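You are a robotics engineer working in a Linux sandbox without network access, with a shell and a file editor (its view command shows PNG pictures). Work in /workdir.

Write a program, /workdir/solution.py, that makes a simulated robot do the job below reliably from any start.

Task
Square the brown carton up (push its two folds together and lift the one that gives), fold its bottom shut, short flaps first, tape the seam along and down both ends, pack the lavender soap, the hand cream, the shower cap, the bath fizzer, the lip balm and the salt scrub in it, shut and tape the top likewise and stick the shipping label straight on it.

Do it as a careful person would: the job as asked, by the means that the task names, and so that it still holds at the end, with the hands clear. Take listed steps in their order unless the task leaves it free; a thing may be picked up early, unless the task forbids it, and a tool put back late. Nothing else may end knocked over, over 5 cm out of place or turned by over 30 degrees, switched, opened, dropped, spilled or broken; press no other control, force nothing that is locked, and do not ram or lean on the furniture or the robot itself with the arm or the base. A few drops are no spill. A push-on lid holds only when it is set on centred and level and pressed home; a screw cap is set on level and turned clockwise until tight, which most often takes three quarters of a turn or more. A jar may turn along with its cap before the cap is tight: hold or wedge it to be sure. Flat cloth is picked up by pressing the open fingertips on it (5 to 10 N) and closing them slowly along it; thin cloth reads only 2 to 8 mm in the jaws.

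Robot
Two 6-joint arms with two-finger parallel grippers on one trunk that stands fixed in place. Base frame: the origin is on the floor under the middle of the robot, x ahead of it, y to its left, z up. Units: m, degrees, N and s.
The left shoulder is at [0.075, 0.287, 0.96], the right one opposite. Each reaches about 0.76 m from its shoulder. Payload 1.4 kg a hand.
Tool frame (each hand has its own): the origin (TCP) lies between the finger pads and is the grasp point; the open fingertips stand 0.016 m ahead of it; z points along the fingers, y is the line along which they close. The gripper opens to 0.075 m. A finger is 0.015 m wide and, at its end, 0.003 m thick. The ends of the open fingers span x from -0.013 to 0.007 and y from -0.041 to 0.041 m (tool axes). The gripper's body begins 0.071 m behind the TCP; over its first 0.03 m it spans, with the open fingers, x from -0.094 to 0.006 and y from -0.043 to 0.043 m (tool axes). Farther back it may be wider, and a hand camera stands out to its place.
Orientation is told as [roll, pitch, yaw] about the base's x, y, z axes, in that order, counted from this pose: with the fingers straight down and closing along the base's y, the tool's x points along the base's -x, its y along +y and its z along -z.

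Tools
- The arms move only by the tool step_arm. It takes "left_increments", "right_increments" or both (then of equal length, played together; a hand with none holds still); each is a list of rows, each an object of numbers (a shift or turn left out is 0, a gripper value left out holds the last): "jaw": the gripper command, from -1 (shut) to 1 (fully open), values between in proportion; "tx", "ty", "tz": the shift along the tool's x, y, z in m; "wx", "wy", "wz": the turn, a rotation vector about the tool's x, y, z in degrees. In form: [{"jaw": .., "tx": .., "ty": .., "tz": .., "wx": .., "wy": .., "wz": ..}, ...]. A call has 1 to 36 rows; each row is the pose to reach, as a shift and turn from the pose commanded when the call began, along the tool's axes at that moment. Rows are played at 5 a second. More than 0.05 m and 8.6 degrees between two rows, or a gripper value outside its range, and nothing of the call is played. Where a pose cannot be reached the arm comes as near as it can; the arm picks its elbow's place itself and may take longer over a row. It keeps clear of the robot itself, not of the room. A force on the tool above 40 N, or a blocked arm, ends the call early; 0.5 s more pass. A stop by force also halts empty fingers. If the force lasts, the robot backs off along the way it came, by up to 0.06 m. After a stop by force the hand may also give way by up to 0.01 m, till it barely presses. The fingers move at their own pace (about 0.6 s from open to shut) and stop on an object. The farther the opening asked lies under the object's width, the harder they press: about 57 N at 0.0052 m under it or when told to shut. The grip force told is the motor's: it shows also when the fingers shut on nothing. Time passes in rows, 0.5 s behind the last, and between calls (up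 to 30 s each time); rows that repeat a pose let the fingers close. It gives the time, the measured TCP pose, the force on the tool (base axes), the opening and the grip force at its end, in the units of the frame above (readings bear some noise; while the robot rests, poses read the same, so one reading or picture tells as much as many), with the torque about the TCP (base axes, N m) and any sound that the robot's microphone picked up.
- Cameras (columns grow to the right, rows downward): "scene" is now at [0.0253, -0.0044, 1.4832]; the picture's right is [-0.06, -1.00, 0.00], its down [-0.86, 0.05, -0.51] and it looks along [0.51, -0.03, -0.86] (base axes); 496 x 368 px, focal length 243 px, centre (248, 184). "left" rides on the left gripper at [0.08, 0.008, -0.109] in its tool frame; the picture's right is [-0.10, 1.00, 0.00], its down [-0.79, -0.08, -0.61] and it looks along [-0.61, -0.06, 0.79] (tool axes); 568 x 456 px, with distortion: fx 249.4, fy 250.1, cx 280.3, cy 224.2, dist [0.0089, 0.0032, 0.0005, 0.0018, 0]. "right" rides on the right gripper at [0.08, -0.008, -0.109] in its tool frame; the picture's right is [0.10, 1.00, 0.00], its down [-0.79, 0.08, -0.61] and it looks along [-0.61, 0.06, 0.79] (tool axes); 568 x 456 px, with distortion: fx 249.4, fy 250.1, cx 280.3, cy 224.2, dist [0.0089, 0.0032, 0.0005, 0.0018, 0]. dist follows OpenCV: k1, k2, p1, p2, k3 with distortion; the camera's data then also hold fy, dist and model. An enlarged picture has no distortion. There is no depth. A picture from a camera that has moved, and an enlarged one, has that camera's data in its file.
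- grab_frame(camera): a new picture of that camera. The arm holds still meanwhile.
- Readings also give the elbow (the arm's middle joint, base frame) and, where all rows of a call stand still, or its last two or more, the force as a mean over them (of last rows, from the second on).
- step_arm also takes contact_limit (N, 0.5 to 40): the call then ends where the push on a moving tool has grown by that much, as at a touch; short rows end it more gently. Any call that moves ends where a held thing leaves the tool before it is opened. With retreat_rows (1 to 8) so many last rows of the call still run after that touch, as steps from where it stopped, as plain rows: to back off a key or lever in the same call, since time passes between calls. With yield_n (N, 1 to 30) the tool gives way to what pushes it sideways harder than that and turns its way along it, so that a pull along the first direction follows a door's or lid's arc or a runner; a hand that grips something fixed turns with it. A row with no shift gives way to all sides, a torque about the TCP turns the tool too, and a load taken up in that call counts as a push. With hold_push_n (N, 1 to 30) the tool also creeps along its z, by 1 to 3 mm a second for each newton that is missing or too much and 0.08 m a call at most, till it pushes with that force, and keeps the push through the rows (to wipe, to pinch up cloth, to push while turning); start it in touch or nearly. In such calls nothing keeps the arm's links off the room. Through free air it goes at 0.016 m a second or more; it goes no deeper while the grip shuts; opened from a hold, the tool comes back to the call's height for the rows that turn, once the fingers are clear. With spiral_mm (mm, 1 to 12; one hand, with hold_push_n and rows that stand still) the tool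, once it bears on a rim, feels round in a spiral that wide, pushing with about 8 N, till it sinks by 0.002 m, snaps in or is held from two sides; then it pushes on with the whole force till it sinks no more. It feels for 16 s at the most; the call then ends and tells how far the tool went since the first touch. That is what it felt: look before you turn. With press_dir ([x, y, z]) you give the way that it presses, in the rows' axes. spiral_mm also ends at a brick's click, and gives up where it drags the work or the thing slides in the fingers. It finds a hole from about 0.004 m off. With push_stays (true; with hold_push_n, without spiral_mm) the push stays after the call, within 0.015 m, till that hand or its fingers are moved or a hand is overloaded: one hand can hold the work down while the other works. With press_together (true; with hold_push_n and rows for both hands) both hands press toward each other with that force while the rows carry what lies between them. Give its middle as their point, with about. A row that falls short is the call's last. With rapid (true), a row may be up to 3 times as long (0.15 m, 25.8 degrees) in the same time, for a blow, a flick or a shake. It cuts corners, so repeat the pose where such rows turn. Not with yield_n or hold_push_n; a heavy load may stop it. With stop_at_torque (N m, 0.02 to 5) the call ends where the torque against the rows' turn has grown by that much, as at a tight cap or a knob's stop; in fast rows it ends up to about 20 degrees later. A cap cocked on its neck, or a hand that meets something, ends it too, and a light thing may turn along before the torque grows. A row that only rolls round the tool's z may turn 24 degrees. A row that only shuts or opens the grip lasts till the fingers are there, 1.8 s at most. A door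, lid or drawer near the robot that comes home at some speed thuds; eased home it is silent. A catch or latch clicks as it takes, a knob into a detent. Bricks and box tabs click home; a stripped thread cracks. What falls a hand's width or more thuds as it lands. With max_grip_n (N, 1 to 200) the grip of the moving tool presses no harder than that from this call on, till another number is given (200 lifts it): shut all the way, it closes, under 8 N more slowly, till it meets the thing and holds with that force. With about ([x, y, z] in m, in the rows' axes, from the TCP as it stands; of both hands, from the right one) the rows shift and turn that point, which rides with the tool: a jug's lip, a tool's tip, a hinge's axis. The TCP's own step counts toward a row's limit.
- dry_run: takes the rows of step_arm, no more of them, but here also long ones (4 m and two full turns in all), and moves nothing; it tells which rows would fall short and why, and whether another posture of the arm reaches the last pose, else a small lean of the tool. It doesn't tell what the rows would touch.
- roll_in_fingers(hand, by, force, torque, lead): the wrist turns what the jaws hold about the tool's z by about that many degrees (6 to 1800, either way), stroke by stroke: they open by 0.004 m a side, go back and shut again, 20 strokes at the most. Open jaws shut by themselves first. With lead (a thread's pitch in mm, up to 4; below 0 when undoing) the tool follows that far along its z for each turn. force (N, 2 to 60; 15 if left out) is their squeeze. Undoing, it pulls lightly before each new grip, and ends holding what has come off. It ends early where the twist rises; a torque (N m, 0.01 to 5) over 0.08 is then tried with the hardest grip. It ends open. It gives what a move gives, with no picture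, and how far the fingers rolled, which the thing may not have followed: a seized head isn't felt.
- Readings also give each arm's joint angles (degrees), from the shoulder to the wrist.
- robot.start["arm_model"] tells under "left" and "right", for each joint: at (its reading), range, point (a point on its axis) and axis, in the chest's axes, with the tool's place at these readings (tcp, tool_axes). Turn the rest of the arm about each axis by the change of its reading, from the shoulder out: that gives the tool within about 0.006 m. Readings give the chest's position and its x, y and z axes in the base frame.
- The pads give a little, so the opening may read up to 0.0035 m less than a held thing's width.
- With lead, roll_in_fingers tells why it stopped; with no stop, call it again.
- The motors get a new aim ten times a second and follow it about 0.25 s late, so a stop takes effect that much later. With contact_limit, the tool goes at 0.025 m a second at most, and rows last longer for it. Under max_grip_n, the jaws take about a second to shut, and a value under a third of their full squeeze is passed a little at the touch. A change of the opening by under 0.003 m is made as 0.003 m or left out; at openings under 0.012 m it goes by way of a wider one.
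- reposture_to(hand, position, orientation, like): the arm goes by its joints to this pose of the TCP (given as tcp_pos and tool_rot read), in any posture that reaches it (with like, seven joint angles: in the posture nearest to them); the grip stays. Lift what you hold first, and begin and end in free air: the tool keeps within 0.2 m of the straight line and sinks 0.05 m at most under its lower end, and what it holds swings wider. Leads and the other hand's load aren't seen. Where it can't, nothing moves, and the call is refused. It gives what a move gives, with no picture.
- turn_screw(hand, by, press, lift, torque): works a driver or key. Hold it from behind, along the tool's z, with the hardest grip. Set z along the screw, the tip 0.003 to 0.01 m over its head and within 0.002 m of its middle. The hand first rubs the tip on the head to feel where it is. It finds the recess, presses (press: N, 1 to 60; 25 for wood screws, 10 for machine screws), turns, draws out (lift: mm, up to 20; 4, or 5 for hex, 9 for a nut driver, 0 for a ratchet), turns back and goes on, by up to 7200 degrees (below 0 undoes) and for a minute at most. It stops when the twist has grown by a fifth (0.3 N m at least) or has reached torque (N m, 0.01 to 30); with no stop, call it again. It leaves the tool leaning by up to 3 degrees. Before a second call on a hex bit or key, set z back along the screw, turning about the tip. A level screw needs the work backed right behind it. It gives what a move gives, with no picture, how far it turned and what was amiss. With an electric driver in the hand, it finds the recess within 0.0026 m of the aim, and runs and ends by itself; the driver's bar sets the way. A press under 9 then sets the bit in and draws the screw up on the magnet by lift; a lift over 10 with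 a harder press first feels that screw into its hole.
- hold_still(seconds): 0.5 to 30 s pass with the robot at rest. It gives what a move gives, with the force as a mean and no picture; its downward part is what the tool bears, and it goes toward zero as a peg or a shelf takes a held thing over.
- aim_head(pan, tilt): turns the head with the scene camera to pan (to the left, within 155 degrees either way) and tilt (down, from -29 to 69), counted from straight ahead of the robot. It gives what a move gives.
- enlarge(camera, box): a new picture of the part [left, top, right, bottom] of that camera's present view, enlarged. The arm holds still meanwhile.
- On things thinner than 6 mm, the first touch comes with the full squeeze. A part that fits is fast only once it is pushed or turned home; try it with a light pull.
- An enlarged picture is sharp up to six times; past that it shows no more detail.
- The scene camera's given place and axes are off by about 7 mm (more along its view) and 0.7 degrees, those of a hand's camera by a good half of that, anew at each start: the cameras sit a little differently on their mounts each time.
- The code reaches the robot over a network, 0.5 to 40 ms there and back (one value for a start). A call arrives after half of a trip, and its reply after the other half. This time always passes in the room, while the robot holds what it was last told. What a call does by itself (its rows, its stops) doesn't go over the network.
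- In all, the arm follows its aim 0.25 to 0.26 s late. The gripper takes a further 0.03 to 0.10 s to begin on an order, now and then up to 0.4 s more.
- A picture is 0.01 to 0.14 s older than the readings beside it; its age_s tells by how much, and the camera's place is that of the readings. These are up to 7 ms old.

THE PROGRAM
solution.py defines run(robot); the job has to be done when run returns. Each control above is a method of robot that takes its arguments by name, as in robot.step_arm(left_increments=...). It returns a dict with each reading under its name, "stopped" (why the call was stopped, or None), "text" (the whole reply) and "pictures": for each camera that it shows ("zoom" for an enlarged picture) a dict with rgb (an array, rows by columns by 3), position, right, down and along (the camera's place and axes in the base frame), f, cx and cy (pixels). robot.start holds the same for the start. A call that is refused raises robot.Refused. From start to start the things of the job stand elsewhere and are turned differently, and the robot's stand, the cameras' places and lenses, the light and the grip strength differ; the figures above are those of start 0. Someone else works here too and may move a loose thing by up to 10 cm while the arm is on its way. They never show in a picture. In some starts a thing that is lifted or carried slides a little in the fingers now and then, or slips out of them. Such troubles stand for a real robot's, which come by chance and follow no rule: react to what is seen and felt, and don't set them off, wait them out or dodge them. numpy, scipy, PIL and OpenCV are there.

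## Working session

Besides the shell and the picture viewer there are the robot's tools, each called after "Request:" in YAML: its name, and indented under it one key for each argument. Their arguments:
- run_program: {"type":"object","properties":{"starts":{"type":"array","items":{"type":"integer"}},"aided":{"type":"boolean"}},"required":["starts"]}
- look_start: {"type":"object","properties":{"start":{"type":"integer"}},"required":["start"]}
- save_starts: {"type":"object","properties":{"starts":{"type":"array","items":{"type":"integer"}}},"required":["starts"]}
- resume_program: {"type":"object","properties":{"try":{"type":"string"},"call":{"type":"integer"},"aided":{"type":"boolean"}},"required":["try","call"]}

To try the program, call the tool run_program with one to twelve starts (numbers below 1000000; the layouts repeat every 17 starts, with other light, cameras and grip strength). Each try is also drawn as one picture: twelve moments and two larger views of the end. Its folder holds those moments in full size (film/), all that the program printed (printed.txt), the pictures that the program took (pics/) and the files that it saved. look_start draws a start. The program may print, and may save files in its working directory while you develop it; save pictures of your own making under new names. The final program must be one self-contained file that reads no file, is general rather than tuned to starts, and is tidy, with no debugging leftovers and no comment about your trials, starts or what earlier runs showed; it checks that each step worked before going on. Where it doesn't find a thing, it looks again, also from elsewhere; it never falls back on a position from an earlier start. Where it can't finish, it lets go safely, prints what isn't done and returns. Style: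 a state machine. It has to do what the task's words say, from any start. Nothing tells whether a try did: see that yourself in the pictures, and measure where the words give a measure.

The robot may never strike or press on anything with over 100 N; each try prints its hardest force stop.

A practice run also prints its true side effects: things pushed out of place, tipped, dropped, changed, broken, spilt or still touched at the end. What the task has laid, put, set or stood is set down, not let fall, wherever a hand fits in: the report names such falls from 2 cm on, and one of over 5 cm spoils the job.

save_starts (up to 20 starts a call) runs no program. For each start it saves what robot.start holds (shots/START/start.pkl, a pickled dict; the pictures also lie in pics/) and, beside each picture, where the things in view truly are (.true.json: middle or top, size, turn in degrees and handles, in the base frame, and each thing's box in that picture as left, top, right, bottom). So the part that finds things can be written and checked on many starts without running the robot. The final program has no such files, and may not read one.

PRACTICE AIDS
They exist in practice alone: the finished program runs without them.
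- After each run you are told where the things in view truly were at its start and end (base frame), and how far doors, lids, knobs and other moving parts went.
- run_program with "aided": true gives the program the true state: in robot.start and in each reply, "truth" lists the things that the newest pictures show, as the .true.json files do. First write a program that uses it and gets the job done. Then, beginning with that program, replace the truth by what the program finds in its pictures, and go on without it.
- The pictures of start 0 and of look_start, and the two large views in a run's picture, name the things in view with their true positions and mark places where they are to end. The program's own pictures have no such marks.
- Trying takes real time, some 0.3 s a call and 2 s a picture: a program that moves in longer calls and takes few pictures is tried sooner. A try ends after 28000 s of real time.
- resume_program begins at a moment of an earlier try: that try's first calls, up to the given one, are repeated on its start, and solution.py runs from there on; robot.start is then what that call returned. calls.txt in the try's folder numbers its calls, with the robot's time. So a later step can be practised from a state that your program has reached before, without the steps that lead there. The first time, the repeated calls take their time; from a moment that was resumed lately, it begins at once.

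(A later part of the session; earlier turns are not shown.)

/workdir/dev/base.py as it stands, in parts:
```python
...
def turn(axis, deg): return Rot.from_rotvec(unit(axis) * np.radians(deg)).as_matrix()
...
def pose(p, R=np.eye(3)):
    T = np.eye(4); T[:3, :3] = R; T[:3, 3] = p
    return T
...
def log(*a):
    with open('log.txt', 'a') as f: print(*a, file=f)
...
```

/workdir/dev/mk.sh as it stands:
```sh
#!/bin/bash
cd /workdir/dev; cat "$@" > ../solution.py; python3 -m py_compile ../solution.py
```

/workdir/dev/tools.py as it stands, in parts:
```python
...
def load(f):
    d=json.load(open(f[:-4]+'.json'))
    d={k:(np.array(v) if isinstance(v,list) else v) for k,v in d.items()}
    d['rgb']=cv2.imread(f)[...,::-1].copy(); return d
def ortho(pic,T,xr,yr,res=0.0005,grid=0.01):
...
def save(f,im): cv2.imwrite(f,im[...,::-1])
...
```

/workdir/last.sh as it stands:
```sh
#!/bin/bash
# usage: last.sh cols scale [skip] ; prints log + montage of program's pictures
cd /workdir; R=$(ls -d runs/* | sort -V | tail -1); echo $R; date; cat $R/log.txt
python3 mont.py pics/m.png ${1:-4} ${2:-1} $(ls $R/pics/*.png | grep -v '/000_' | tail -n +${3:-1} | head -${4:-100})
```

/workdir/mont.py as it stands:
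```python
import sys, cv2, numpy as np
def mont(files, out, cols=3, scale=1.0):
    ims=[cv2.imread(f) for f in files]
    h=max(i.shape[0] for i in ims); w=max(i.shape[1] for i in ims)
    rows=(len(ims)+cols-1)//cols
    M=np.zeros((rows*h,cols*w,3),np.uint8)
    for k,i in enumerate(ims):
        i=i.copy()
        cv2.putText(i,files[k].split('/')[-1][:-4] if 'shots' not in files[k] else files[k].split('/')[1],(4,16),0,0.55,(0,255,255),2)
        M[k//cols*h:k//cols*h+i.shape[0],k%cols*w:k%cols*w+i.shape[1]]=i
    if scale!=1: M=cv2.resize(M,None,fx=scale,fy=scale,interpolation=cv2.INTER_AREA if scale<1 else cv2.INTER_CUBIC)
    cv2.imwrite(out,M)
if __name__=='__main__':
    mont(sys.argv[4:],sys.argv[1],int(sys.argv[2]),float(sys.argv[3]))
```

Request:
run_program:
  starts: [0,1,2,4,5,6,7,8,9,10,11,12]
  aided: true

```text
start 0: the program ran to its end; ended at 12 s after 10 calls; force stops 0; side effects: none; picture: runs/009_start0/film.png
truly, at the start (base frame, m): lavender soap middle [0.606, -0.259, 0.758], turned 125.0 degrees; brown carton inside top [0.436, 0.133, 0.818], turned -69.0 degrees; hand cream middle [0.526, -0.292, 0.759], turned 119.0 degrees; shower cap middle [0.464, -0.354, 0.757], turned 125.0 degrees; bath fizzer middle [0.403, -0.256, 0.762], turned 119.0 degrees; lip balm middle [0.471, -0.204, 0.754], turned 122.0 degrees; salt scrub middle [0.547, -0.172, 0.762], turned 122.0 degrees; brown carton left bottom flap middle [0.386, 0.151, 0.748], turned to 0.0 degrees (shut 90.0, open 0.0); brown carton front bottom flap middle [0.395, 0.117, 0.742], turned to 0.0 degrees (shut 90.0, open 0.0); brown carton back bottom flap middle [0.449, -0.023, 0.751], turned to 0.0 degrees (shut 90.0, open 0.0); brown carton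 left wall middle [0.465, 0.182, 0.748], turned to 2.0 degrees (shut 90.0, open 0.0); brown carton right bottom flap middle [0.465, -0.054, 0.744], turned to -0.0 degrees (shut 90.0, open 0.0); brown carton back wall middle [0.532, 0.01, 0.751], turned to 178.0 degrees (shut 90.0, open 0.0); brown carton right wall middle [0.545, -0.023, 0.744], turned to 2.0 degrees (shut 90.0, open 0.0); brown carton left top flap middle [0.545, 0.213, 0.748], turned to 0.0 degrees (shut 90.0, open 0.0); gift tray middle [0.507, -0.262, 0.745], turned 122.0 degrees
truly, at the end (base frame, m): brown carton middle [0.478, 0.149, 0.742], turned -69.0 degrees; lavender soap middle [0.606, -0.259, 0.758], turned 125.0 degrees; brown carton inside top [0.436, 0.133, 0.818], turned -69.0 degrees; hand cream middle [0.526, -0.292, 0.759], turned 119.0 degrees; shower cap middle [0.464, -0.354, 0.757], turned 125.0 degrees; bath fizzer middle [0.403, -0.256, 0.762], turned 119.0 degrees; lip balm middle [0.471, -0.204, 0.754], turned 122.0 degrees; salt scrub middle [0.547, -0.172, 0.762], turned 122.0 degrees; shipping label middle [0.653, 0.327, 0.815], turned -89.0 degrees; brown carton back bottom flap middle [0.449, -0.023, 0.751], turned to 0.0 degrees (shut 90.0, open 0.0); brown carton back wall middle [0.532, 0.01, 0.751], turned to 178.0 degrees (shut 90.0, open 0.0); brown carton front bottom flap middle [0.395, 0.117, 0.742], turned to 0.0 degrees (shut 90.0, open 0.0); brown carton left bottom flap middle [0.386, 0.151, 0.748], turned to 0.0 degrees (shut 90.0, open 0.0); brown carton left wall middle [0.465, 0.182, 0.748], turned to 2.0 degrees (shut 90.0, open 0.0); brown carton back top flap middle [0.615, 0.042, 0.751], turned to 0.0 degrees (shut 90.0, open 0.0); brown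 carton front top flap middle [0.561, 0.181, 0.742], turned to 0.0 degrees (shut 90.0, open 0.0)
truly, parts that move: brown carton left bottom flap turns from 90 (shut) to 0 (open) degrees: 0 at the start, 0 to 0 on the way, 0 at the end; brown carton front bottom flap turns from 90 (shut) to 0 (open) degrees: 0 at the start, 0 to 0 on the way, 0 at the end; brown carton back bottom flap turns from 90 (shut) to 0 (open) degrees: 0 at the start, 0 to 0 on the way, 0 at the end; brown carton left wall turns from 90 (shut) to 0 (open) degrees: 2 at the start, 2 to 2 on the way, 2 at the end; brown carton right bottom flap turns from 90 (shut) to 0 (open) degrees: -0 at the start, -0 to -0 on the way, -0 at the end; brown carton back wall turns from 90 (shut) to 0 (open) degrees: 178 at the start, 178 to 178 on the way, 178 at the end; brown carton right wall turns from 90 (shut) to 0 (open) degrees: 2 at the start, 2 to 2 on the way, 2 at the end; brown carton left top flap turns from 90 (shut) to 0 (open) degrees: 0 at the start, 0 to 0 on the way, 0 at the end

start 1: the program ran to its end; ended at 5 s after 6 calls; force stops 0; side effects: none; picture: runs/009_start1/film.png
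truly, at the start (base frame, m): lavender soap middle [0.393, -0.239, 0.758], turned -93.0 degrees; brown carton inside top [0.456, 0.127, 0.818], turned -107.0 degrees; hand cream middle [0.476, -0.263, 0.759], turned -99.0 degrees; shower cap middle [0.562, -0.252, 0.757], turned -93.0 degrees; bath fizzer middle [0.551, -0.366, 0.762], turned -99.0 degrees; lip balm middle [0.465, -0.365, 0.754], turned -96.0 degrees; salt scrub middle [0.385, -0.344, 0.762], turned -96.0 degrees; shipping label middle [0.645, 0.304, 0.815], turned -96.0 degrees; brown carton back bottom flap middle [0.37, -0.003, 0.751], turned to 0.0 degrees (shut 90.0, open 0.0); brown carton right bottom flap middle [0.364, -0.038, 0.744], turned to -0.0 degrees (shut 90.0, open 0.0); brown carton right wall middle [0.445, -0.063, 0.744], turned to 2.0 degrees (shut 90.0, open 0.0); brown carton front bottom flap middle [0.414, 0.14, 0.742], turned to 0.0 degrees (shut 90.0, open 0.0); gift tray middle [0.472, -0.298, 0.745], turned -96.0 degrees; brown carton back wall middle [0.455, -0.029, 0.751], turned to 178.0 degrees (shut 90.0, open 0.0); brown carton left bottom flap middle [0.428, 0.173, 0.748], turned to 0.0 degrees (shut 90.0, open 0.0); brown carton right top flap middle [0.526, -0.088, 0.744], turned to -0.0 degrees (shut 90.0, open 0.0)
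truly, at the end (base frame, m): lavender soap middle [0.393, -0.239, 0.758], turned -93.0 degrees; brown carton inside top [0.456, 0.127, 0.818], turned -107.0 degrees; hand cream middle [0.476, -0.263, 0.759], turned -99.0 degrees; shower cap middle [0.562, -0.252, 0.757], turned -93.0 degrees; bath fizzer middle [0.551, -0.366, 0.762], turned -99.0 degrees; lip balm middle [0.465, -0.365, 0.754], turned -96.0 degrees; salt scrub middle [0.385, -0.344, 0.762], turned -96.0 degrees; shipping label middle [0.645, 0.304, 0.815], turned -96.0 degrees
truly, parts that move: brown carton back bottom flap turns from 90 (shut) to 0 (open) degrees: 0 at the start, 0 to 0 on the way, 0 at the end; brown carton right bottom flap turns from 90 (shut) to 0 (open) degrees: -0 at the start, -0 to -0 on the way, -0 at the end; brown carton right wall turns from 90 (shut) to 0 (open) degrees: 2 at the start, 2 to 2 on the way, 2 at the end; brown carton front bottom flap turns from 90 (shut) to 0 (open) degrees: 0 at the start, 0 to 0 on the way, 0 at the end; brown carton back wall turns from 90 (shut) to 0 (open) degrees: 178 at the start, 178 to 178 on the way, 178 at the end; brown carton left bottom flap turns from 90 (shut) to 0 (open) degrees: 0 at the start, 0 to 0 on the way, 0 at the end; brown carton right top flap turns from 90 (shut) to 0 (open) degrees: -0 at the start, -0 to -0 on the way, -0 at the end

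start 2: the program ran to its end; ended at 4 s after 6 calls; force stops 0; side effects: none; picture: runs/009_start2/film.png
truly, at the start (base frame, m): lavender soap middle [0.496, -0.318, 0.758], turned 63.0 degrees; brown carton inside top [0.405, 0.276, 0.818], turned -112.0 degrees; hand cream middle [0.43, -0.262, 0.759], turned 57.0 degrees; shower cap middle [0.347, -0.237, 0.757], turned 63.0 degrees; bath fizzer middle [0.405, -0.138, 0.762], turned 57.0 degrees; lip balm middle [0.482, -0.173, 0.754], turned 60.0 degrees; salt scrub middle [0.546, -0.226, 0.762], turned 60.0 degrees; shipping label middle [0.593, 0.422, 0.815], turned -98.0 degrees; brown carton back bottom flap middle [0.308, 0.154, 0.751], turned to 0.0 degrees (shut 90.0, open 0.0); brown carton front bottom flap middle [0.364, 0.293, 0.742], turned to 0.0 degrees (shut 90.0, open 0.0); brown carton back wall middle [0.391, 0.121, 0.751], turned to 178.0 degrees (shut 90.0, open 0.0); brown carton left bottom flap middle [0.381, 0.324, 0.748], turned to 0.0 degrees (shut 90.0, open 0.0); brown carton left wall middle [0.46, 0.292, 0.748], turned to 2.0 degrees (shut 90.0, open 0.0); brown carton right wall middle [0.377, 0.088, 0.744], turned to 2.0 degrees (shut 90.0, open 0.0); brown carton back top flap middle [0.473, 0.087, 0.751], turned to 0.0 degrees (shut 90.0, open 0.0); brown carton front top flap middle [0.529, 0.226, 0.742], turned to 0.0 degrees (shut 90.0, open 0.0)
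truly, at the end (base frame, m): lavender soap middle [0.496, -0.318, 0.758], turned 63.0 degrees; brown carton inside top [0.405, 0.276, 0.818], turned -112.0 degrees; hand cream middle [0.43, -0.262, 0.759], turned 57.0 degrees; shower cap middle [0.347, -0.237, 0.757], turned 63.0 degrees; bath fizzer middle [0.405, -0.138, 0.762], turned 57.0 degrees; lip balm middle [0.482, -0.173, 0.754], turned 60.0 degrees; salt scrub middle [0.546, -0.226, 0.762], turned 60.0 degrees; shipping label middle [0.593, 0.422, 0.815], turned -98.0 degrees; red tape gun middle [0.387, 0.587, 0.769], turned 5.0 degrees
truly, parts that move: brown carton back bottom flap turns from 90 (shut) to 0 (open) degrees: 0 at the start, 0 to 0 on the way, 0 at the end; brown carton front bottom flap turns from 90 (shut) to 0 (open) degrees: 0 at the start, 0 to 0 on the way, 0 at the end; brown carton back wall turns from 90 (shut) to 0 (open) degrees: 178 at the start, 178 to 178 on the way, 178 at the end; brown carton left bottom flap turns from 90 (shut) to 0 (open) degrees: 0 at the start, 0 to 0 on the way, 0 at the end; brown carton left wall turns from 90 (shut) to 0 (open) degrees: 2 at the start, 2 to 2 on the way, 2 at the end; brown carton right wall turns from 90 (shut) to 0 (open) degrees: 2 at the start, 2 to 2 on the way, 2 at the end; brown carton back top flap turns from 90 (shut) to 0 (open) degrees: 0 at the start, 0 to 0 on the way, 0 at the end; brown carton front top flap turns from 90 (shut) to 0 (open) degrees: 0 at the start, 0 to 0 on the way, 0 at the end

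start 4: the program ran to its end; ended at 6 s after 6 calls; force stops 0; side effects: none; picture: runs/009_start4/film.png
truly, at the start (base frame, m): lavender soap middle [0.269, -0.281, 0.758], turned -87.0 degrees; brown carton inside top [0.338, 0.045, 0.818], turned -84.0 degrees; hand cream middle [0.354, -0.296, 0.759], turned -93.0 degrees; shower cap middle [0.439, -0.276, 0.757], turned -87.0 degrees; bath fizzer middle [0.439, -0.391, 0.762], turned -93.0 degrees; lip balm middle [0.354, -0.399, 0.754], turned -90.0 degrees; salt scrub middle [0.272, -0.386, 0.762], turned -90.0 degrees; shipping label middle [0.536, 0.187, 0.815], turned -80.0 degrees; gift tray middle [0.354, -0.331, 0.745], turned -90.0 degrees; brown carton front bottom flap middle [0.294, 0.041, 0.742], turned to 0.0 degrees (shut 90.0, open 0.0); brown carton left bottom flap middle [0.294, 0.076, 0.748], turned to 0.0 degrees (shut 90.0, open 0.0); brown carton back bottom flap middle [0.309, -0.108, 0.751], turned to 0.0 degrees (shut 90.0, open 0.0); brown carton left wall middle [0.379, 0.084, 0.748], turned to 2.0 degrees (shut 90.0, open 0.0); brown carton right bottom flap middle [0.316, -0.143, 0.744], turned to -0.0 degrees (shut 90.0, open 0.0); brown carton back wall middle [0.397, -0.1, 0.751], turned to 178.0 degrees (shut 90.0, open 0.0); brown carton right wall middle [0.4, -0.135, 0.744], turned to 2.0 degrees (shut 90.0, open 0.0)
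truly, at the end (base frame, m): lavender soap middle [0.269, -0.281, 0.758], turned -87.0 degrees; brown carton inside top [0.338, 0.045, 0.818], turned -84.0 degrees; hand cream middle [0.354, -0.296, 0.759], turned -93.0 degrees; shower cap middle [0.439, -0.276, 0.757], turned -87.0 degrees; bath fizzer middle [0.439, -0.391, 0.762], turned -93.0 degrees; lip balm middle [0.354, -0.399, 0.754], turned -90.0 degrees; salt scrub middle [0.272, -0.386, 0.762], turned -90.0 degrees; shipping label middle [0.536, 0.187, 0.815], turned -80.0 degrees; gift tray middle [0.354, -0.331, 0.745], turned -90.0 degrees
truly, parts that move: brown carton front bottom flap turns from 90 (shut) to 0 (open) degrees: 0 at the start, 0 to 0 on the way, 0 at the end; brown carton left bottom flap turns from 90 (shut) to 0 (open) degrees: 0 at the start, 0 to 0 on the way, 0 at the end; brown carton back bottom flap turns from 90 (shut) to 0 (open) degrees: 0 at the start, 0 to 0 on the way, 0 at the end; brown carton left wall turns from 90 (shut) to 0 (open) degrees: 2 at the start, 2 to 2 on the way, 2 at the end; brown carton right bottom flap turns from 90 (shut) to 0 (open) degrees: -0 at the start, -0 to -0 on the way, -0 at the end; brown carton back wall turns from 90 (shut) to 0 (open) degrees: 178 at the start, 178 to 178 on the way, 178 at the end; brown carton right wall turns from 90 (shut) to 0 (open) degrees: 2 at the start, 2 to 2 on the way, 2 at the end

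start 5: the program ran to its end; ended at 5 s after 6 calls; force stops 0; side effects: none; picture: runs/009_start5/film.png
truly, at the start (base frame, m): lavender soap middle [0.514, -0.363, 0.758], turned 75.0 degrees; brown carton inside top [0.406, 0.161, 0.818], turned -98.0 degrees; hand cream middle [0.438, -0.322, 0.759], turned 69.0 degrees; shower cap middle [0.351, -0.314, 0.757], turned 75.0 degrees; bath fizzer middle [0.387, -0.205, 0.762], turned 69.0 degrees; lip balm middle [0.47, -0.224, 0.754], turned 72.0 degrees; salt scrub middle [0.544, -0.262, 0.762], turned 72.0 degrees; shipping label middle [0.637, 0.308, 0.815], turned -78.0 degrees; brown carton back bottom flap middle [0.34, 0.019, 0.751], turned to 0.0 degrees (shut 90.0, open 0.0); brown carton front bottom flap middle [0.362, 0.167, 0.742], turned to 0.0 degrees (shut 90.0, open 0.0); brown carton right bottom flap middle [0.339, -0.016, 0.744], turned to -0.0 degrees (shut 90.0, open 0.0); brown carton left bottom flap middle [0.371, 0.202, 0.748], turned to 0.0 degrees (shut 90.0, open 0.0); brown carton back wall middle [0.428, 0.006, 0.751], turned to 178.0 degrees (shut 90.0, open 0.0); brown carton right wall middle [0.423, -0.029, 0.744], turned to 2.0 degrees (shut 90.0, open 0.0); brown carton left wall middle [0.455, 0.189, 0.748], turned to 2.0 degrees (shut 90.0, open 0.0); brown carton back top flap middle [0.516, -0.006, 0.751], turned to 0.0 degrees (shut 90.0, open 0.0)
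truly, at the end (base frame, m): lavender soap middle [0.514, -0.363, 0.758], turned 75.0 degrees; brown carton inside top [0.406, 0.161, 0.818], turned -98.0 degrees; hand cream middle [0.438, -0.322, 0.759], turned 69.0 degrees; shower cap middle [0.351, -0.314, 0.757], turned 75.0 degrees; bath fizzer middle [0.387, -0.205, 0.762], turned 69.0 degrees; lip balm middle [0.47, -0.224, 0.754], turned 72.0 degrees; salt scrub middle [0.544, -0.262, 0.762], turned 72.0 degrees; shipping label middle [0.637, 0.308, 0.815], turned -78.0 degrees
truly, parts that move: brown carton back bottom flap turns from 90 (shut) to 0 (open) degrees: 0 at the start, 0 to 0 on the way, 0 at the end; brown carton front bottom flap turns from 90 (shut) to 0 (open) degrees: 0 at the start, 0 to 0 on the way, 0 at the end; brown carton right bottom flap turns from 90 (shut) to 0 (open) degrees: -0 at the start, -0 to -0 on the way, -0 at the end; brown carton left bottom flap turns from 90 (shut) to 0 (open) degrees: 0 at the start, 0 to 0 on the way, 0 at the end; brown carton back wall turns from 90 (shut) to 0 (open) degrees: 178 at the start, 178 to 178 on the way, 178 at the end; brown carton right wall turns from 90 (shut) to 0 (open) degrees: 2 at the start, 2 to 2 on the way, 2 at the end; brown carton left wall turns from 90 (shut) to 0 (open) degrees: 2 at the start, 2 to 2 on the way, 2 at the end; brown carton back top flap turns from 90 (shut) to 0 (open) degrees: 0 at the start, 0 to 0 on the way, 0 at the end

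start 6: the program ran to its end; ended at 5 s after 6 calls; force stops 0; side effects: none; picture: runs/009_start6/film.png
truly, at the start (base frame, m): lavender soap middle [0.429, -0.475, 0.758], turned 25.0 degrees; brown carton inside top [0.407, 0.117, 0.818], turned -112.0 degrees; hand cream middle [0.411, -0.39, 0.759], turned 19.0 degrees; shower cap middle [0.36, -0.319, 0.757], turned 25.0 degrees; bath fizzer middle [0.466, -0.276, 0.762], turned 19.0 degrees; lip balm middle [0.506, -0.351, 0.754], turned 22.0 degrees; salt scrub middle [0.525, -0.432, 0.762], turned 22.0 degrees; shipping label middle [0.64, 0.229, 0.815], turned -69.0 degrees; brown carton back bottom flap middle [0.31, -0.006, 0.751], turned to 0.0 degrees (shut 90.0, open 0.0); brown carton right bottom flap middle [0.3, -0.04, 0.744], turned to -0.0 degrees (shut 90.0, open 0.0); brown carton front bottom flap middle [0.366, 0.133, 0.742], turned to 0.0 degrees (shut 90.0, open 0.0); brown carton left bottom flap middle [0.383, 0.164, 0.748], turned to 0.0 degrees (shut 90.0, open 0.0); brown carton back wall middle [0.392, -0.039, 0.751], turned to 178.0 degrees (shut 90.0, open 0.0); brown carton right wall middle [0.379, -0.072, 0.744], turned to 2.0 degrees (shut 90.0, open 0.0); gift tray middle [0.443, -0.377, 0.745], turned 22.0 degrees; brown carton left wall middle [0.462, 0.133, 0.748], turned to 2.0 degrees (shut 90.0, open 0.0)
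truly, at the end (base frame, m): lavender soap middle [0.429, -0.475, 0.758], turned 25.0 degrees; brown carton inside top [0.407, 0.117, 0.818], turned -112.0 degrees; hand cream middle [0.411, -0.39, 0.759], turned 19.0 degrees; shower cap middle [0.36, -0.319, 0.757], turned 25.0 degrees; bath fizzer middle [0.466, -0.276, 0.762], turned 19.0 degrees; lip balm middle [0.506, -0.351, 0.754], turned 22.0 degrees; salt scrub middle [0.525, -0.432, 0.762], turned 22.0 degrees; shipping label middle [0.64, 0.229, 0.815], turned -69.0 degrees
truly, parts that move: brown carton back bottom flap turns from 90 (shut) to 0 (open) degrees: 0 at the start, 0 to 0 on the way, 0 at the end; brown carton right bottom flap turns from 90 (shut) to 0 (open) degrees: -0 at the start, -0 to -0 on the way, -0 at the end; brown carton front bottom flap turns from 90 (shut) to 0 (open) degrees: 0 at the start, 0 to 0 on the way, 0 at the end; brown carton left bottom flap turns from 90 (shut) to 0 (open) degrees: 0 at the start, 0 to 0 on the way, 0 at the end; brown carton back wall turns from 90 (shut) to 0 (open) degrees: 178 at the start, 178 to 178 on the way, 178 at the end; brown carton right wall turns from 90 (shut) to 0 (open) degrees: 2 at the start, 2 to 2 on the way, 2 at the end; brown carton left wall turns from 90 (shut) to 0 (open) degrees: 2 at the start, 2 to 2 on the way, 2 at the end

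start 7: the program ran to its end; ended at 5 s after 6 calls; force stops 0; side effects: none; picture: runs/009_start7/film.png
truly, at the start (base frame, m): lavender soap middle [0.543, -0.249, 0.758], turned 134.0 degrees; hand cream middle [0.47, -0.294, 0.759], turned 128.0 degrees; shower cap middle [0.419, -0.365, 0.757], turned 134.0 degrees; bath fizzer middle [0.343, -0.279, 0.762], turned 128.0 degrees; lip balm middle [0.402, -0.217, 0.754], turned 131.0 degrees; salt scrub middle [0.472, -0.173, 0.762], turned 131.0 degrees; shipping label middle [0.651, 0.266, 0.815], turned -93.0 degrees; brown carton back bottom flap middle [0.394, 0.047, 0.751], turned to 0.0 degrees (shut 90.0, open 0.0); brown carton right bottom flap middle [0.399, 0.012, 0.744], turned to -0.0 degrees (shut 90.0, open 0.0); brown carton front bottom flap middle [0.389, 0.197, 0.742], turned to 0.0 degrees (shut 90.0, open 0.0); brown carton left bottom flap middle [0.392, 0.232, 0.748], turned to 0.0 degrees (shut 90.0, open 0.0); brown carton back wall middle [0.483, 0.05, 0.751], turned to 178.0 degrees (shut 90.0, open 0.0); brown carton right wall middle [0.484, 0.014, 0.744], turned to 2.0 degrees (shut 90.0, open 0.0); brown carton left wall middle [0.477, 0.235, 0.748], turned to 2.0 degrees (shut 90.0, open 0.0); gift tray middle [0.447, -0.268, 0.745], turned 131.0 degrees; brown carton back top flap middle [0.571, 0.052, 0.751], turned to 0.0 degrees (shut 90.0, open 0.0)
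truly, at the end (base frame, m): lavender soap middle [0.543, -0.249, 0.758], turned 134.0 degrees; brown carton inside top [0.433, 0.198, 0.818], turned -88.0 degrees; hand cream middle [0.47, -0.294, 0.759], turned 128.0 degrees; shower cap middle [0.419, -0.365, 0.757], turned 134.0 degrees; bath fizzer middle [0.343, -0.279, 0.762], turned 128.0 degrees; lip balm middle [0.402, -0.217, 0.754], turned 131.0 degrees; salt scrub middle [0.472, -0.173, 0.762], turned 131.0 degrees; shipping label middle [0.651, 0.266, 0.815], turned -93.0 degrees
truly, parts that move: brown carton back bottom flap turns from 90 (shut) to 0 (open) degrees: 0 at the start, 0 to 0 on the way, 0 at the end; brown carton right bottom flap turns from 90 (shut) to 0 (open) degrees: -0 at the start, -0 to -0 on the way, -0 at the end; brown carton front bottom flap turns from 90 (shut) to 0 (open) degrees: 0 at the start, 0 to 0 on the way, 0 at the end; brown carton left bottom flap turns from 90 (shut) to 0 (open) degrees: 0 at the start, 0 to 0 on the way, 0 at the end; brown carton back wall turns from 90 (shut) to 0 (open) degrees: 178 at the start, 178 to 178 on the way, 178 at the end; brown carton right wall turns from 90 (shut) to 0 (open) degrees: 2 at the start, 2 to 2 on the way, 2 at the end; brown carton left wall turns from 90 (shut) to 0 (open) degrees: 2 at the start, 2 to 2 on the way, 2 at the end; brown carton back top flap turns from 90 (shut) to 0 (open) degrees: 0 at the start, 0 to 0 on the way, 0 at the end

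start 8: the program ran to its end; ended at 5 s after 6 calls; force stops 0; side effects: none; picture: runs/009_start8/film.png
truly, at the start (base frame, m): brown carton middle [0.396, 0.1, 0.742], turned -68.0 degrees; lavender soap middle [0.515, -0.368, 0.758], turned 90.0 degrees; brown carton inside top [0.355, 0.083, 0.818], turned -68.0 degrees; hand cream middle [0.431, -0.349, 0.759], turned 84.0 degrees; shower cap middle [0.345, -0.364, 0.757], turned 90.0 degrees; bath fizzer middle [0.351, -0.25, 0.762], turned 84.0 degrees; lip balm middle [0.436, -0.246, 0.754], turned 87.0 degrees; salt scrub middle [0.517, -0.263, 0.762], turned 87.0 degrees; shipping label middle [0.605, 0.296, 0.815], turned -93.0 degrees; gift tray middle [0.432, -0.314, 0.745], turned 87.0 degrees; brown carton left bottom flap middle [0.304, 0.1, 0.748], turned to 0.0 degrees (shut 90.0, open 0.0); brown carton front bottom flap middle [0.314, 0.066, 0.742], turned to 0.0 degrees (shut 90.0, open 0.0); brown carton left wall middle [0.383, 0.132, 0.748], turned to 2.0 degrees (shut 90.0, open 0.0); brown carton right bottom flap middle [0.387, -0.103, 0.744], turned to -0.0 degrees (shut 90.0, open 0.0); brown carton back bottom flap middle [0.37, -0.072, 0.751], turned to 0.0 degrees (shut 90.0, open 0.0); brown carton back wall middle [0.453, -0.039, 0.751], turned to 178.0 degrees (shut 90.0, open 0.0)
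truly, at the end (base frame, m): brown carton middle [0.396, 0.1, 0.742], turned -68.0 degrees; lavender soap middle [0.515, -0.368, 0.758], turned 90.0 degrees; brown carton inside top [0.355, 0.083, 0.818], turned -68.0 degrees; hand cream middle [0.431, -0.349, 0.759], turned 84.0 degrees; shower cap middle [0.345, -0.364, 0.757], turned 90.0 degrees; bath fizzer middle [0.351, -0.25, 0.762], turned 84.0 degrees; lip balm middle [0.436, -0.246, 0.754], turned 87.0 degrees; salt scrub middle [0.517, -0.263, 0.762], turned 87.0 degrees; shipping label middle [0.605, 0.296, 0.815], turned -93.0 degrees; red tape gun middle [0.413, 0.464, 0.769], turned 10.0 degrees
truly, parts that move: brown carton left bottom flap turns from 90 (shut) to 0 (open) degrees: 0 at the start, 0 to 0 on the way, 0 at the end; brown carton front bottom flap turns from 90 (shut) to 0 (open) degrees: 0 at the start, 0 to 0 on the way, 0 at the end; brown carton left wall turns from 90 (shut) to 0 (open) degrees: 2 at the start, 2 to 2 on the way, 2 at the end; brown carton right bottom flap turns from 90 (shut) to 0 (open) degrees: -0 at the start, -0 to -0 on the way, -0 at the end; brown carton back bottom flap turns from 90 (shut) to 0 (open) degrees: 0 at the start, 0 to 0 on the way, 0 at the end; brown carton back wall turns from 90 (shut) to 0 (open) degrees: 178 at the start, 178 to 178 on the way, 178 at the end

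start 9: the program ran to its end; ended at 5 s after 6 calls; force stops 0; side effects: none; picture: runs/009_start9/film.png
truly, at the start (base frame, m): lavender soap middle [0.305, -0.203, 0.758], turned -107.0 degrees; brown carton inside top [0.336, 0.148, 0.818], turned -74.0 degrees; hand cream middle [0.379, -0.247, 0.759], turned -113.0 degrees; shower cap middle [0.466, -0.257, 0.757], turned -107.0 degrees; bath fizzer middle [0.426, -0.365, 0.762], turned -113.0 degrees; lip balm middle [0.344, -0.343, 0.754], turned -110.0 degrees; salt scrub middle [0.271, -0.303, 0.762], turned -110.0 degrees; shipping label middle [0.543, 0.267, 0.815], turned -98.0 degrees; gift tray middle [0.367, -0.28, 0.745], turned -110.0 degrees; brown carton front bottom flap middle [0.294, 0.136, 0.742], turned to 0.0 degrees (shut 90.0, open 0.0); brown carton left bottom flap middle [0.288, 0.171, 0.748], turned to 0.0 degrees (shut 90.0, open 0.0); brown carton back bottom flap middle [0.334, -0.008, 0.751], turned to 0.0 degrees (shut 90.0, open 0.0); brown carton right bottom flap middle [0.347, -0.041, 0.744], turned to -0.0 degrees (shut 90.0, open 0.0); brown carton left wall middle [0.37, 0.194, 0.748], turned to 2.0 degrees (shut 90.0, open 0.0); brown carton back wall middle [0.419, 0.015, 0.751], turned to 178.0 degrees (shut 90.0, open 0.0); brown carton left top flap middle [0.451, 0.217, 0.748], turned to 0.0 degrees (shut 90.0, open 0.0)
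truly, at the end (base frame, m): lavender soap middle [0.305, -0.203, 0.758], turned -107.0 degrees; brown carton inside top [0.336, 0.148, 0.818], turned -74.0 degrees; hand cream middle [0.379, -0.247, 0.759], turned -113.0 degrees; shower cap middle [0.466, -0.257, 0.757], turned -107.0 degrees; bath fizzer middle [0.426, -0.365, 0.762], turned -113.0 degrees; lip balm middle [0.344, -0.343, 0.754], turned -110.0 degrees; salt scrub middle [0.271, -0.303, 0.762], turned -110.0 degrees; shipping label middle [0.543, 0.267, 0.815], turned -98.0 degrees; red tape gun middle [0.386, 0.477, 0.769], turned -11.0 degrees
truly, parts that move: brown carton front bottom flap turns from 90 (shut) to 0 (open) degrees: 0 at the start, 0 to 0 on the way, 0 at the end; brown carton left bottom flap turns from 90 (shut) to 0 (open) degrees: 0 at the start, 0 to 0 on the way, 0 at the end; brown carton back bottom flap turns from 90 (shut) to 0 (open) degrees: 0 at the start, 0 to 0 on the way, 0 at the end; brown carton right bottom flap turns from 90 (shut) to 0 (open) degrees: -0 at the start, -0 to -0 on the way, -0 at the end; brown carton left wall turns from 90 (shut) to 0 (open) degrees: 2 at the start, 2 to 2 on the way, 2 at the end; brown carton back wall turns from 90 (shut) to 0 (open) degrees: 178 at the start, 178 to 178 on the way, 178 at the end; brown carton left top flap turns from 90 (shut) to 0 (open) degrees: 0 at the start, 0 to 0 on the way, 0 at the end

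start 10: the program ran to its end; ended at 5 s after 6 calls; force stops 0; side effects: none; picture: runs/009_start10/film.png
truly, at the start (base frame, m): lavender soap middle [0.496, -0.384, 0.758], turned 74.0 degrees; brown carton inside top [0.373, 0.109, 0.818], turned -103.0 degrees; hand cream middle [0.42, -0.342, 0.759], turned 68.0 degrees; shower cap middle [0.334, -0.333, 0.757], turned 74.0 degrees; bath fizzer middle [0.371, -0.224, 0.762], turned 68.0 degrees; lip balm middle [0.454, -0.245, 0.754], turned 71.0 degrees; salt scrub middle [0.527, -0.284, 0.762], turned 71.0 degrees; shipping label middle [0.603, 0.25, 0.815], turned -94.0 degrees; brown carton front bottom flap middle [0.33, 0.119, 0.742], turned to 0.0 degrees (shut 90.0, open 0.0); brown carton left bottom flap middle [0.342, 0.152, 0.748], turned to 0.0 degrees (shut 90.0, open 0.0); brown carton left wall middle [0.425, 0.133, 0.748], turned to 2.0 degrees (shut 90.0, open 0.0); brown carton back bottom flap middle [0.297, -0.027, 0.751], turned to 0.0 degrees (shut 90.0, open 0.0); gift tray middle [0.432, -0.309, 0.745], turned 71.0 degrees; brown carton back wall middle [0.383, -0.047, 0.751], turned to 178.0 degrees (shut 90.0, open 0.0); brown carton right wall middle [0.376, -0.081, 0.744], turned to 2.0 degrees (shut 90.0, open 0.0); brown carton right bottom flap middle [0.293, -0.062, 0.744], turned to -0.0 degrees (shut 90.0, open 0.0)
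truly, at the end (base frame, m): lavender soap middle [0.496, -0.384, 0.758], turned 74.0 degrees; brown carton inside top [0.373, 0.109, 0.818], turned -103.0 degrees; hand cream middle [0.42, -0.342, 0.759], turned 68.0 degrees; shower cap middle [0.334, -0.333, 0.757], turned 74.0 degrees; bath fizzer middle [0.371, -0.224, 0.762], turned 68.0 degrees; lip balm middle [0.454, -0.245, 0.754], turned 71.0 degrees; salt scrub middle [0.527, -0.284, 0.762], turned 71.0 degrees; shipping label middle [0.603, 0.25, 0.815], turned -94.0 degrees
truly, parts that move: brown carton front bottom flap turns from 90 (shut) to 0 (open) degrees: 0 at the start, 0 to 0 on the way, 0 at the end; brown carton left bottom flap turns from 90 (shut) to 0 (open) degrees: 0 at the start, 0 to 0 on the way, 0 at the end; brown carton left wall turns from 90 (shut) to 0 (open) degrees: 2 at the start, 2 to 2 on the way, 2 at the end; brown carton back bottom flap turns from 90 (shut) to 0 (open) degrees: 0 at the start, 0 to 0 on the way, 0 at the end; brown carton back wall turns from 90 (shut) to 0 (open) degrees: 178 at the start, 178 to 178 on the way, 178 at the end; brown carton right wall turns from 90 (shut) to 0 (open) degrees: 2 at the start, 2 to 2 on the way, 2 at the end; brown carton right bottom flap turns from 90 (shut) to 0 (open) degrees: -0 at the start, -0 to -0 on the way, -0 at the end

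start 11: the program ran to its end; ended at 5 s after 6 calls; force stops 0; side effects: none; picture: runs/009_start11/film.png
truly, at the start (base frame, m): lavender soap middle [0.336, -0.424, 0.758], turned -1.0 degrees; brown carton inside top [0.382, 0.14, 0.818], turned -79.0 degrees; hand cream middle [0.356, -0.34, 0.759], turned -7.0 degrees; shower cap middle [0.342, -0.254, 0.757], turned -1.0 degrees; bath fizzer middle [0.457, -0.262, 0.762], turned -7.0 degrees; lip balm middle [0.459, -0.347, 0.754], turned -4.0 degrees; salt scrub middle [0.441, -0.428, 0.762], turned -4.0 degrees; shipping label middle [0.589, 0.221, 0.815], turned -99.0 degrees; brown carton front bottom flap middle [0.339, 0.132, 0.742], turned to 0.0 degrees (shut 90.0, open 0.0); brown carton back bottom flap middle [0.367, -0.015, 0.751], turned to 0.0 degrees (shut 90.0, open 0.0); brown carton left bottom flap middle [0.336, 0.167, 0.748], turned to 0.0 degrees (shut 90.0, open 0.0); brown carton right bottom flap middle [0.377, -0.049, 0.744], turned to -0.0 degrees (shut 90.0, open 0.0); gift tray middle [0.391, -0.342, 0.745], turned -4.0 degrees; brown carton back wall middle [0.454, 0.001, 0.751], turned to 178.0 degrees (shut 90.0, open 0.0); brown carton left wall middle [0.419, 0.183, 0.748], turned to 2.0 degrees (shut 90.0, open 0.0); brown carton right wall middle [0.461, -0.034, 0.744], turned to 2.0 degrees (shut 90.0, open 0.0)
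truly, at the end (base frame, m): lavender soap middle [0.336, -0.424, 0.758], turned -1.0 degrees; brown carton inside top [0.382, 0.14, 0.818], turned -79.0 degrees; hand cream middle [0.356, -0.34, 0.759], turned -7.0 degrees; shower cap middle [0.342, -0.254, 0.757], turned -1.0 degrees; bath fizzer middle [0.457, -0.262, 0.762], turned -7.0 degrees; lip balm middle [0.459, -0.347, 0.754], turned -4.0 degrees; salt scrub middle [0.441, -0.428, 0.762], turned -4.0 degrees; shipping label middle [0.589, 0.221, 0.815], turned -99.0 degrees
truly, parts that move: brown carton front bottom flap turns from 90 (shut) to 0 (open) degrees: 0 at the start, 0 to 0 on the way, 0 at the end; brown carton back bottom flap turns from 90 (shut) to 0 (open) degrees: 0 at the start, 0 to 0 on the way, 0 at the end; brown carton left bottom flap turns from 90 (shut) to 0 (open) degrees: 0 at the start, 0 to 0 on the way, 0 at the end; brown carton right bottom flap turns from 90 (shut) to 0 (open) degrees: -0 at the start, -0 to -0 on the way, -0 at the end; brown carton back wall turns from 90 (shut) to 0 (open) degrees: 178 at the start, 178 to 178 on the way, 178 at the end; brown carton left wall turns from 90 (shut) to 0 (open) degrees: 2 at the start, 2 to 2 on the way, 2 at the end; brown carton right wall turns from 90 (shut) to 0 (open) degrees: 2 at the start, 2 to 2 on the way, 2 at the end

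start 12: the program ran to its end; ended at 5 s after 6 calls; force stops 0; side effects: none; picture: runs/009_start12/film.png
truly, at the start (base frame, m): lavender soap middle [0.33, -0.315, 0.758], turned -20.0 degrees; brown carton inside top [0.439, 0.195, 0.818], turned -117.0 degrees; hand cream middle [0.378, -0.243, 0.759], turned -26.0 degrees; shower cap middle [0.393, -0.157, 0.757], turned -20.0 degrees; bath fizzer middle [0.499, -0.202, 0.762], turned -26.0 degrees; lip balm middle [0.472, -0.284, 0.754], turned -23.0 degrees; salt scrub middle [0.428, -0.354, 0.762], turned -23.0 degrees; shipping label middle [0.64, 0.334, 0.815], turned -99.0 degrees; gift tray middle [0.41, -0.257, 0.745], turned -23.0 degrees; brown carton back bottom flap middle [0.332, 0.081, 0.751], turned to 0.0 degrees (shut 90.0, open 0.0); brown carton right bottom flap middle [0.319, 0.048, 0.744], turned to -0.0 degrees (shut 90.0, open 0.0); brown carton right top flap middle [0.471, -0.029, 0.744], turned to -0.0 degrees (shut 90.0, open 0.0); brown carton right wall middle [0.395, 0.009, 0.744], turned to 2.0 degrees (shut 90.0, open 0.0); brown carton back wall middle [0.411, 0.041, 0.751], turned to 178.0 degrees (shut 90.0, open 0.0); brown carton front bottom flap middle [0.4, 0.215, 0.742], turned to 0.0 degrees (shut 90.0, open 0.0); brown carton back top flap middle [0.49, 0.0, 0.751], turned to 0.0 degrees (shut 90.0, open 0.0)
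truly, at the end (base frame, m): lavender soap middle [0.33, -0.315, 0.758], turned -20.0 degrees; brown carton inside top [0.439, 0.195, 0.818], turned -117.0 degrees; hand cream middle [0.378, -0.243, 0.759], turned -26.0 degrees; shower cap middle [0.393, -0.157, 0.757], turned -20.0 degrees; bath fizzer middle [0.499, -0.202, 0.762], turned -26.0 degrees; lip balm middle [0.472, -0.284, 0.754], turned -23.0 degrees; salt scrub middle [0.428, -0.354, 0.762], turned -23.0 degrees; shipping label middle [0.64, 0.334, 0.815], turned -99.0 degrees
truly, parts that move: brown carton back bottom flap turns from 90 (shut) to 0 (open) degrees: 0 at the start, 0 to 0 on the way, 0 at the end; brown carton right bottom flap turns from 90 (shut) to 0 (open) degrees: -0 at the start, -0 to -0 on the way, -0 at the end; brown carton right top flap turns from 90 (shut) to 0 (open) degrees: -0 at the start, -0 to -0 on the way, -0 at the end; brown carton right wall turns from 90 (shut) to 0 (open) degrees: 2 at the start, 2 to 2 on the way, 2 at the end; brown carton back wall turns from 90 (shut) to 0 (open) degrees: 178 at the start, 178 to 178 on the way, 178 at the end; brown carton front bottom flap turns from 90 (shut) to 0 (open) degrees: 0 at the start, 0 to 0 on the way, 0 at the end; brown carton back top flap turns from 90 (shut) to 0 (open) degrees: 0 at the start, 0 to 0 on the way, 0 at the end
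```

```bash
cd /workdir/dev
python3 - <<'E'
exec(open('tools.py').read())
ims=[]
for s in [0,1,2,4,5,6,7,8,9,10,11,12]:
    R=f'../runs/009_start{s}'
    T=pickle.load(open(R+'/things.pkl','rb'))
    f=sorted(glob.glob(R+'/pics/*scene.png'))[1]
    im=ortho(load(f),pose([0,0,0.745],turn(Z,-90)),(-0.75,0.6),(0.1,0.85),0.003,0.1)
    cv2.putText(im,str(s),(30,40),0,0.8,(255,0,0),2); ims.append(im)
    g=T.get('red tape gun',{}); fd=T.get('label feeder',{})
    print(s,g.get('centre'),g.get('yaw'),fd.get('centre'),fd.get('size'),[k for k in T if not k.startswith('brown')][7:] if s==0 else '')
save('../pics/m.png',np.vstack([np.hstack(ims[i:i+3]) for i in range(0,12,3)]))
print(open('../runs/009_start0/log.txt').read())
E
```

```text
0 None None None None []
1 None None None None 
2 [0.387, 0.587, 0.769] 5.0 None None 
4 None None None None 
5 None None None None 
6 None None None None 
7 None None None None 
8 [0.413, 0.464, 0.769] 10.0 None None 
9 [0.386, 0.477, 0.769] -11.0 None None 
10 None None None None 
11 None None None None 
12 None None None None 
[ 12.9005  41.066  120.1469 -71.2129  26.3336 139.7452] -21.745228579177507
[  17.4258   33.7451  134.6663  -78.4114   30.859  -130.2548] -12.254771420822493
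[ 12.5796  30.8297 117.8998 -58.7295  26.0127  49.7452] 24.012743392292926
[ 12.9005  41.066  120.1469 -71.2129  26.3336 139.7452] -21.745228579177507
[  17.4258   33.7451  134.6663  -78.4114   30.859  -130.2548] -12.254771420822493
[ 12.5796  30.8297 117.8998 -58.7295  26.0127  49.7452] 24.012743392292926
```

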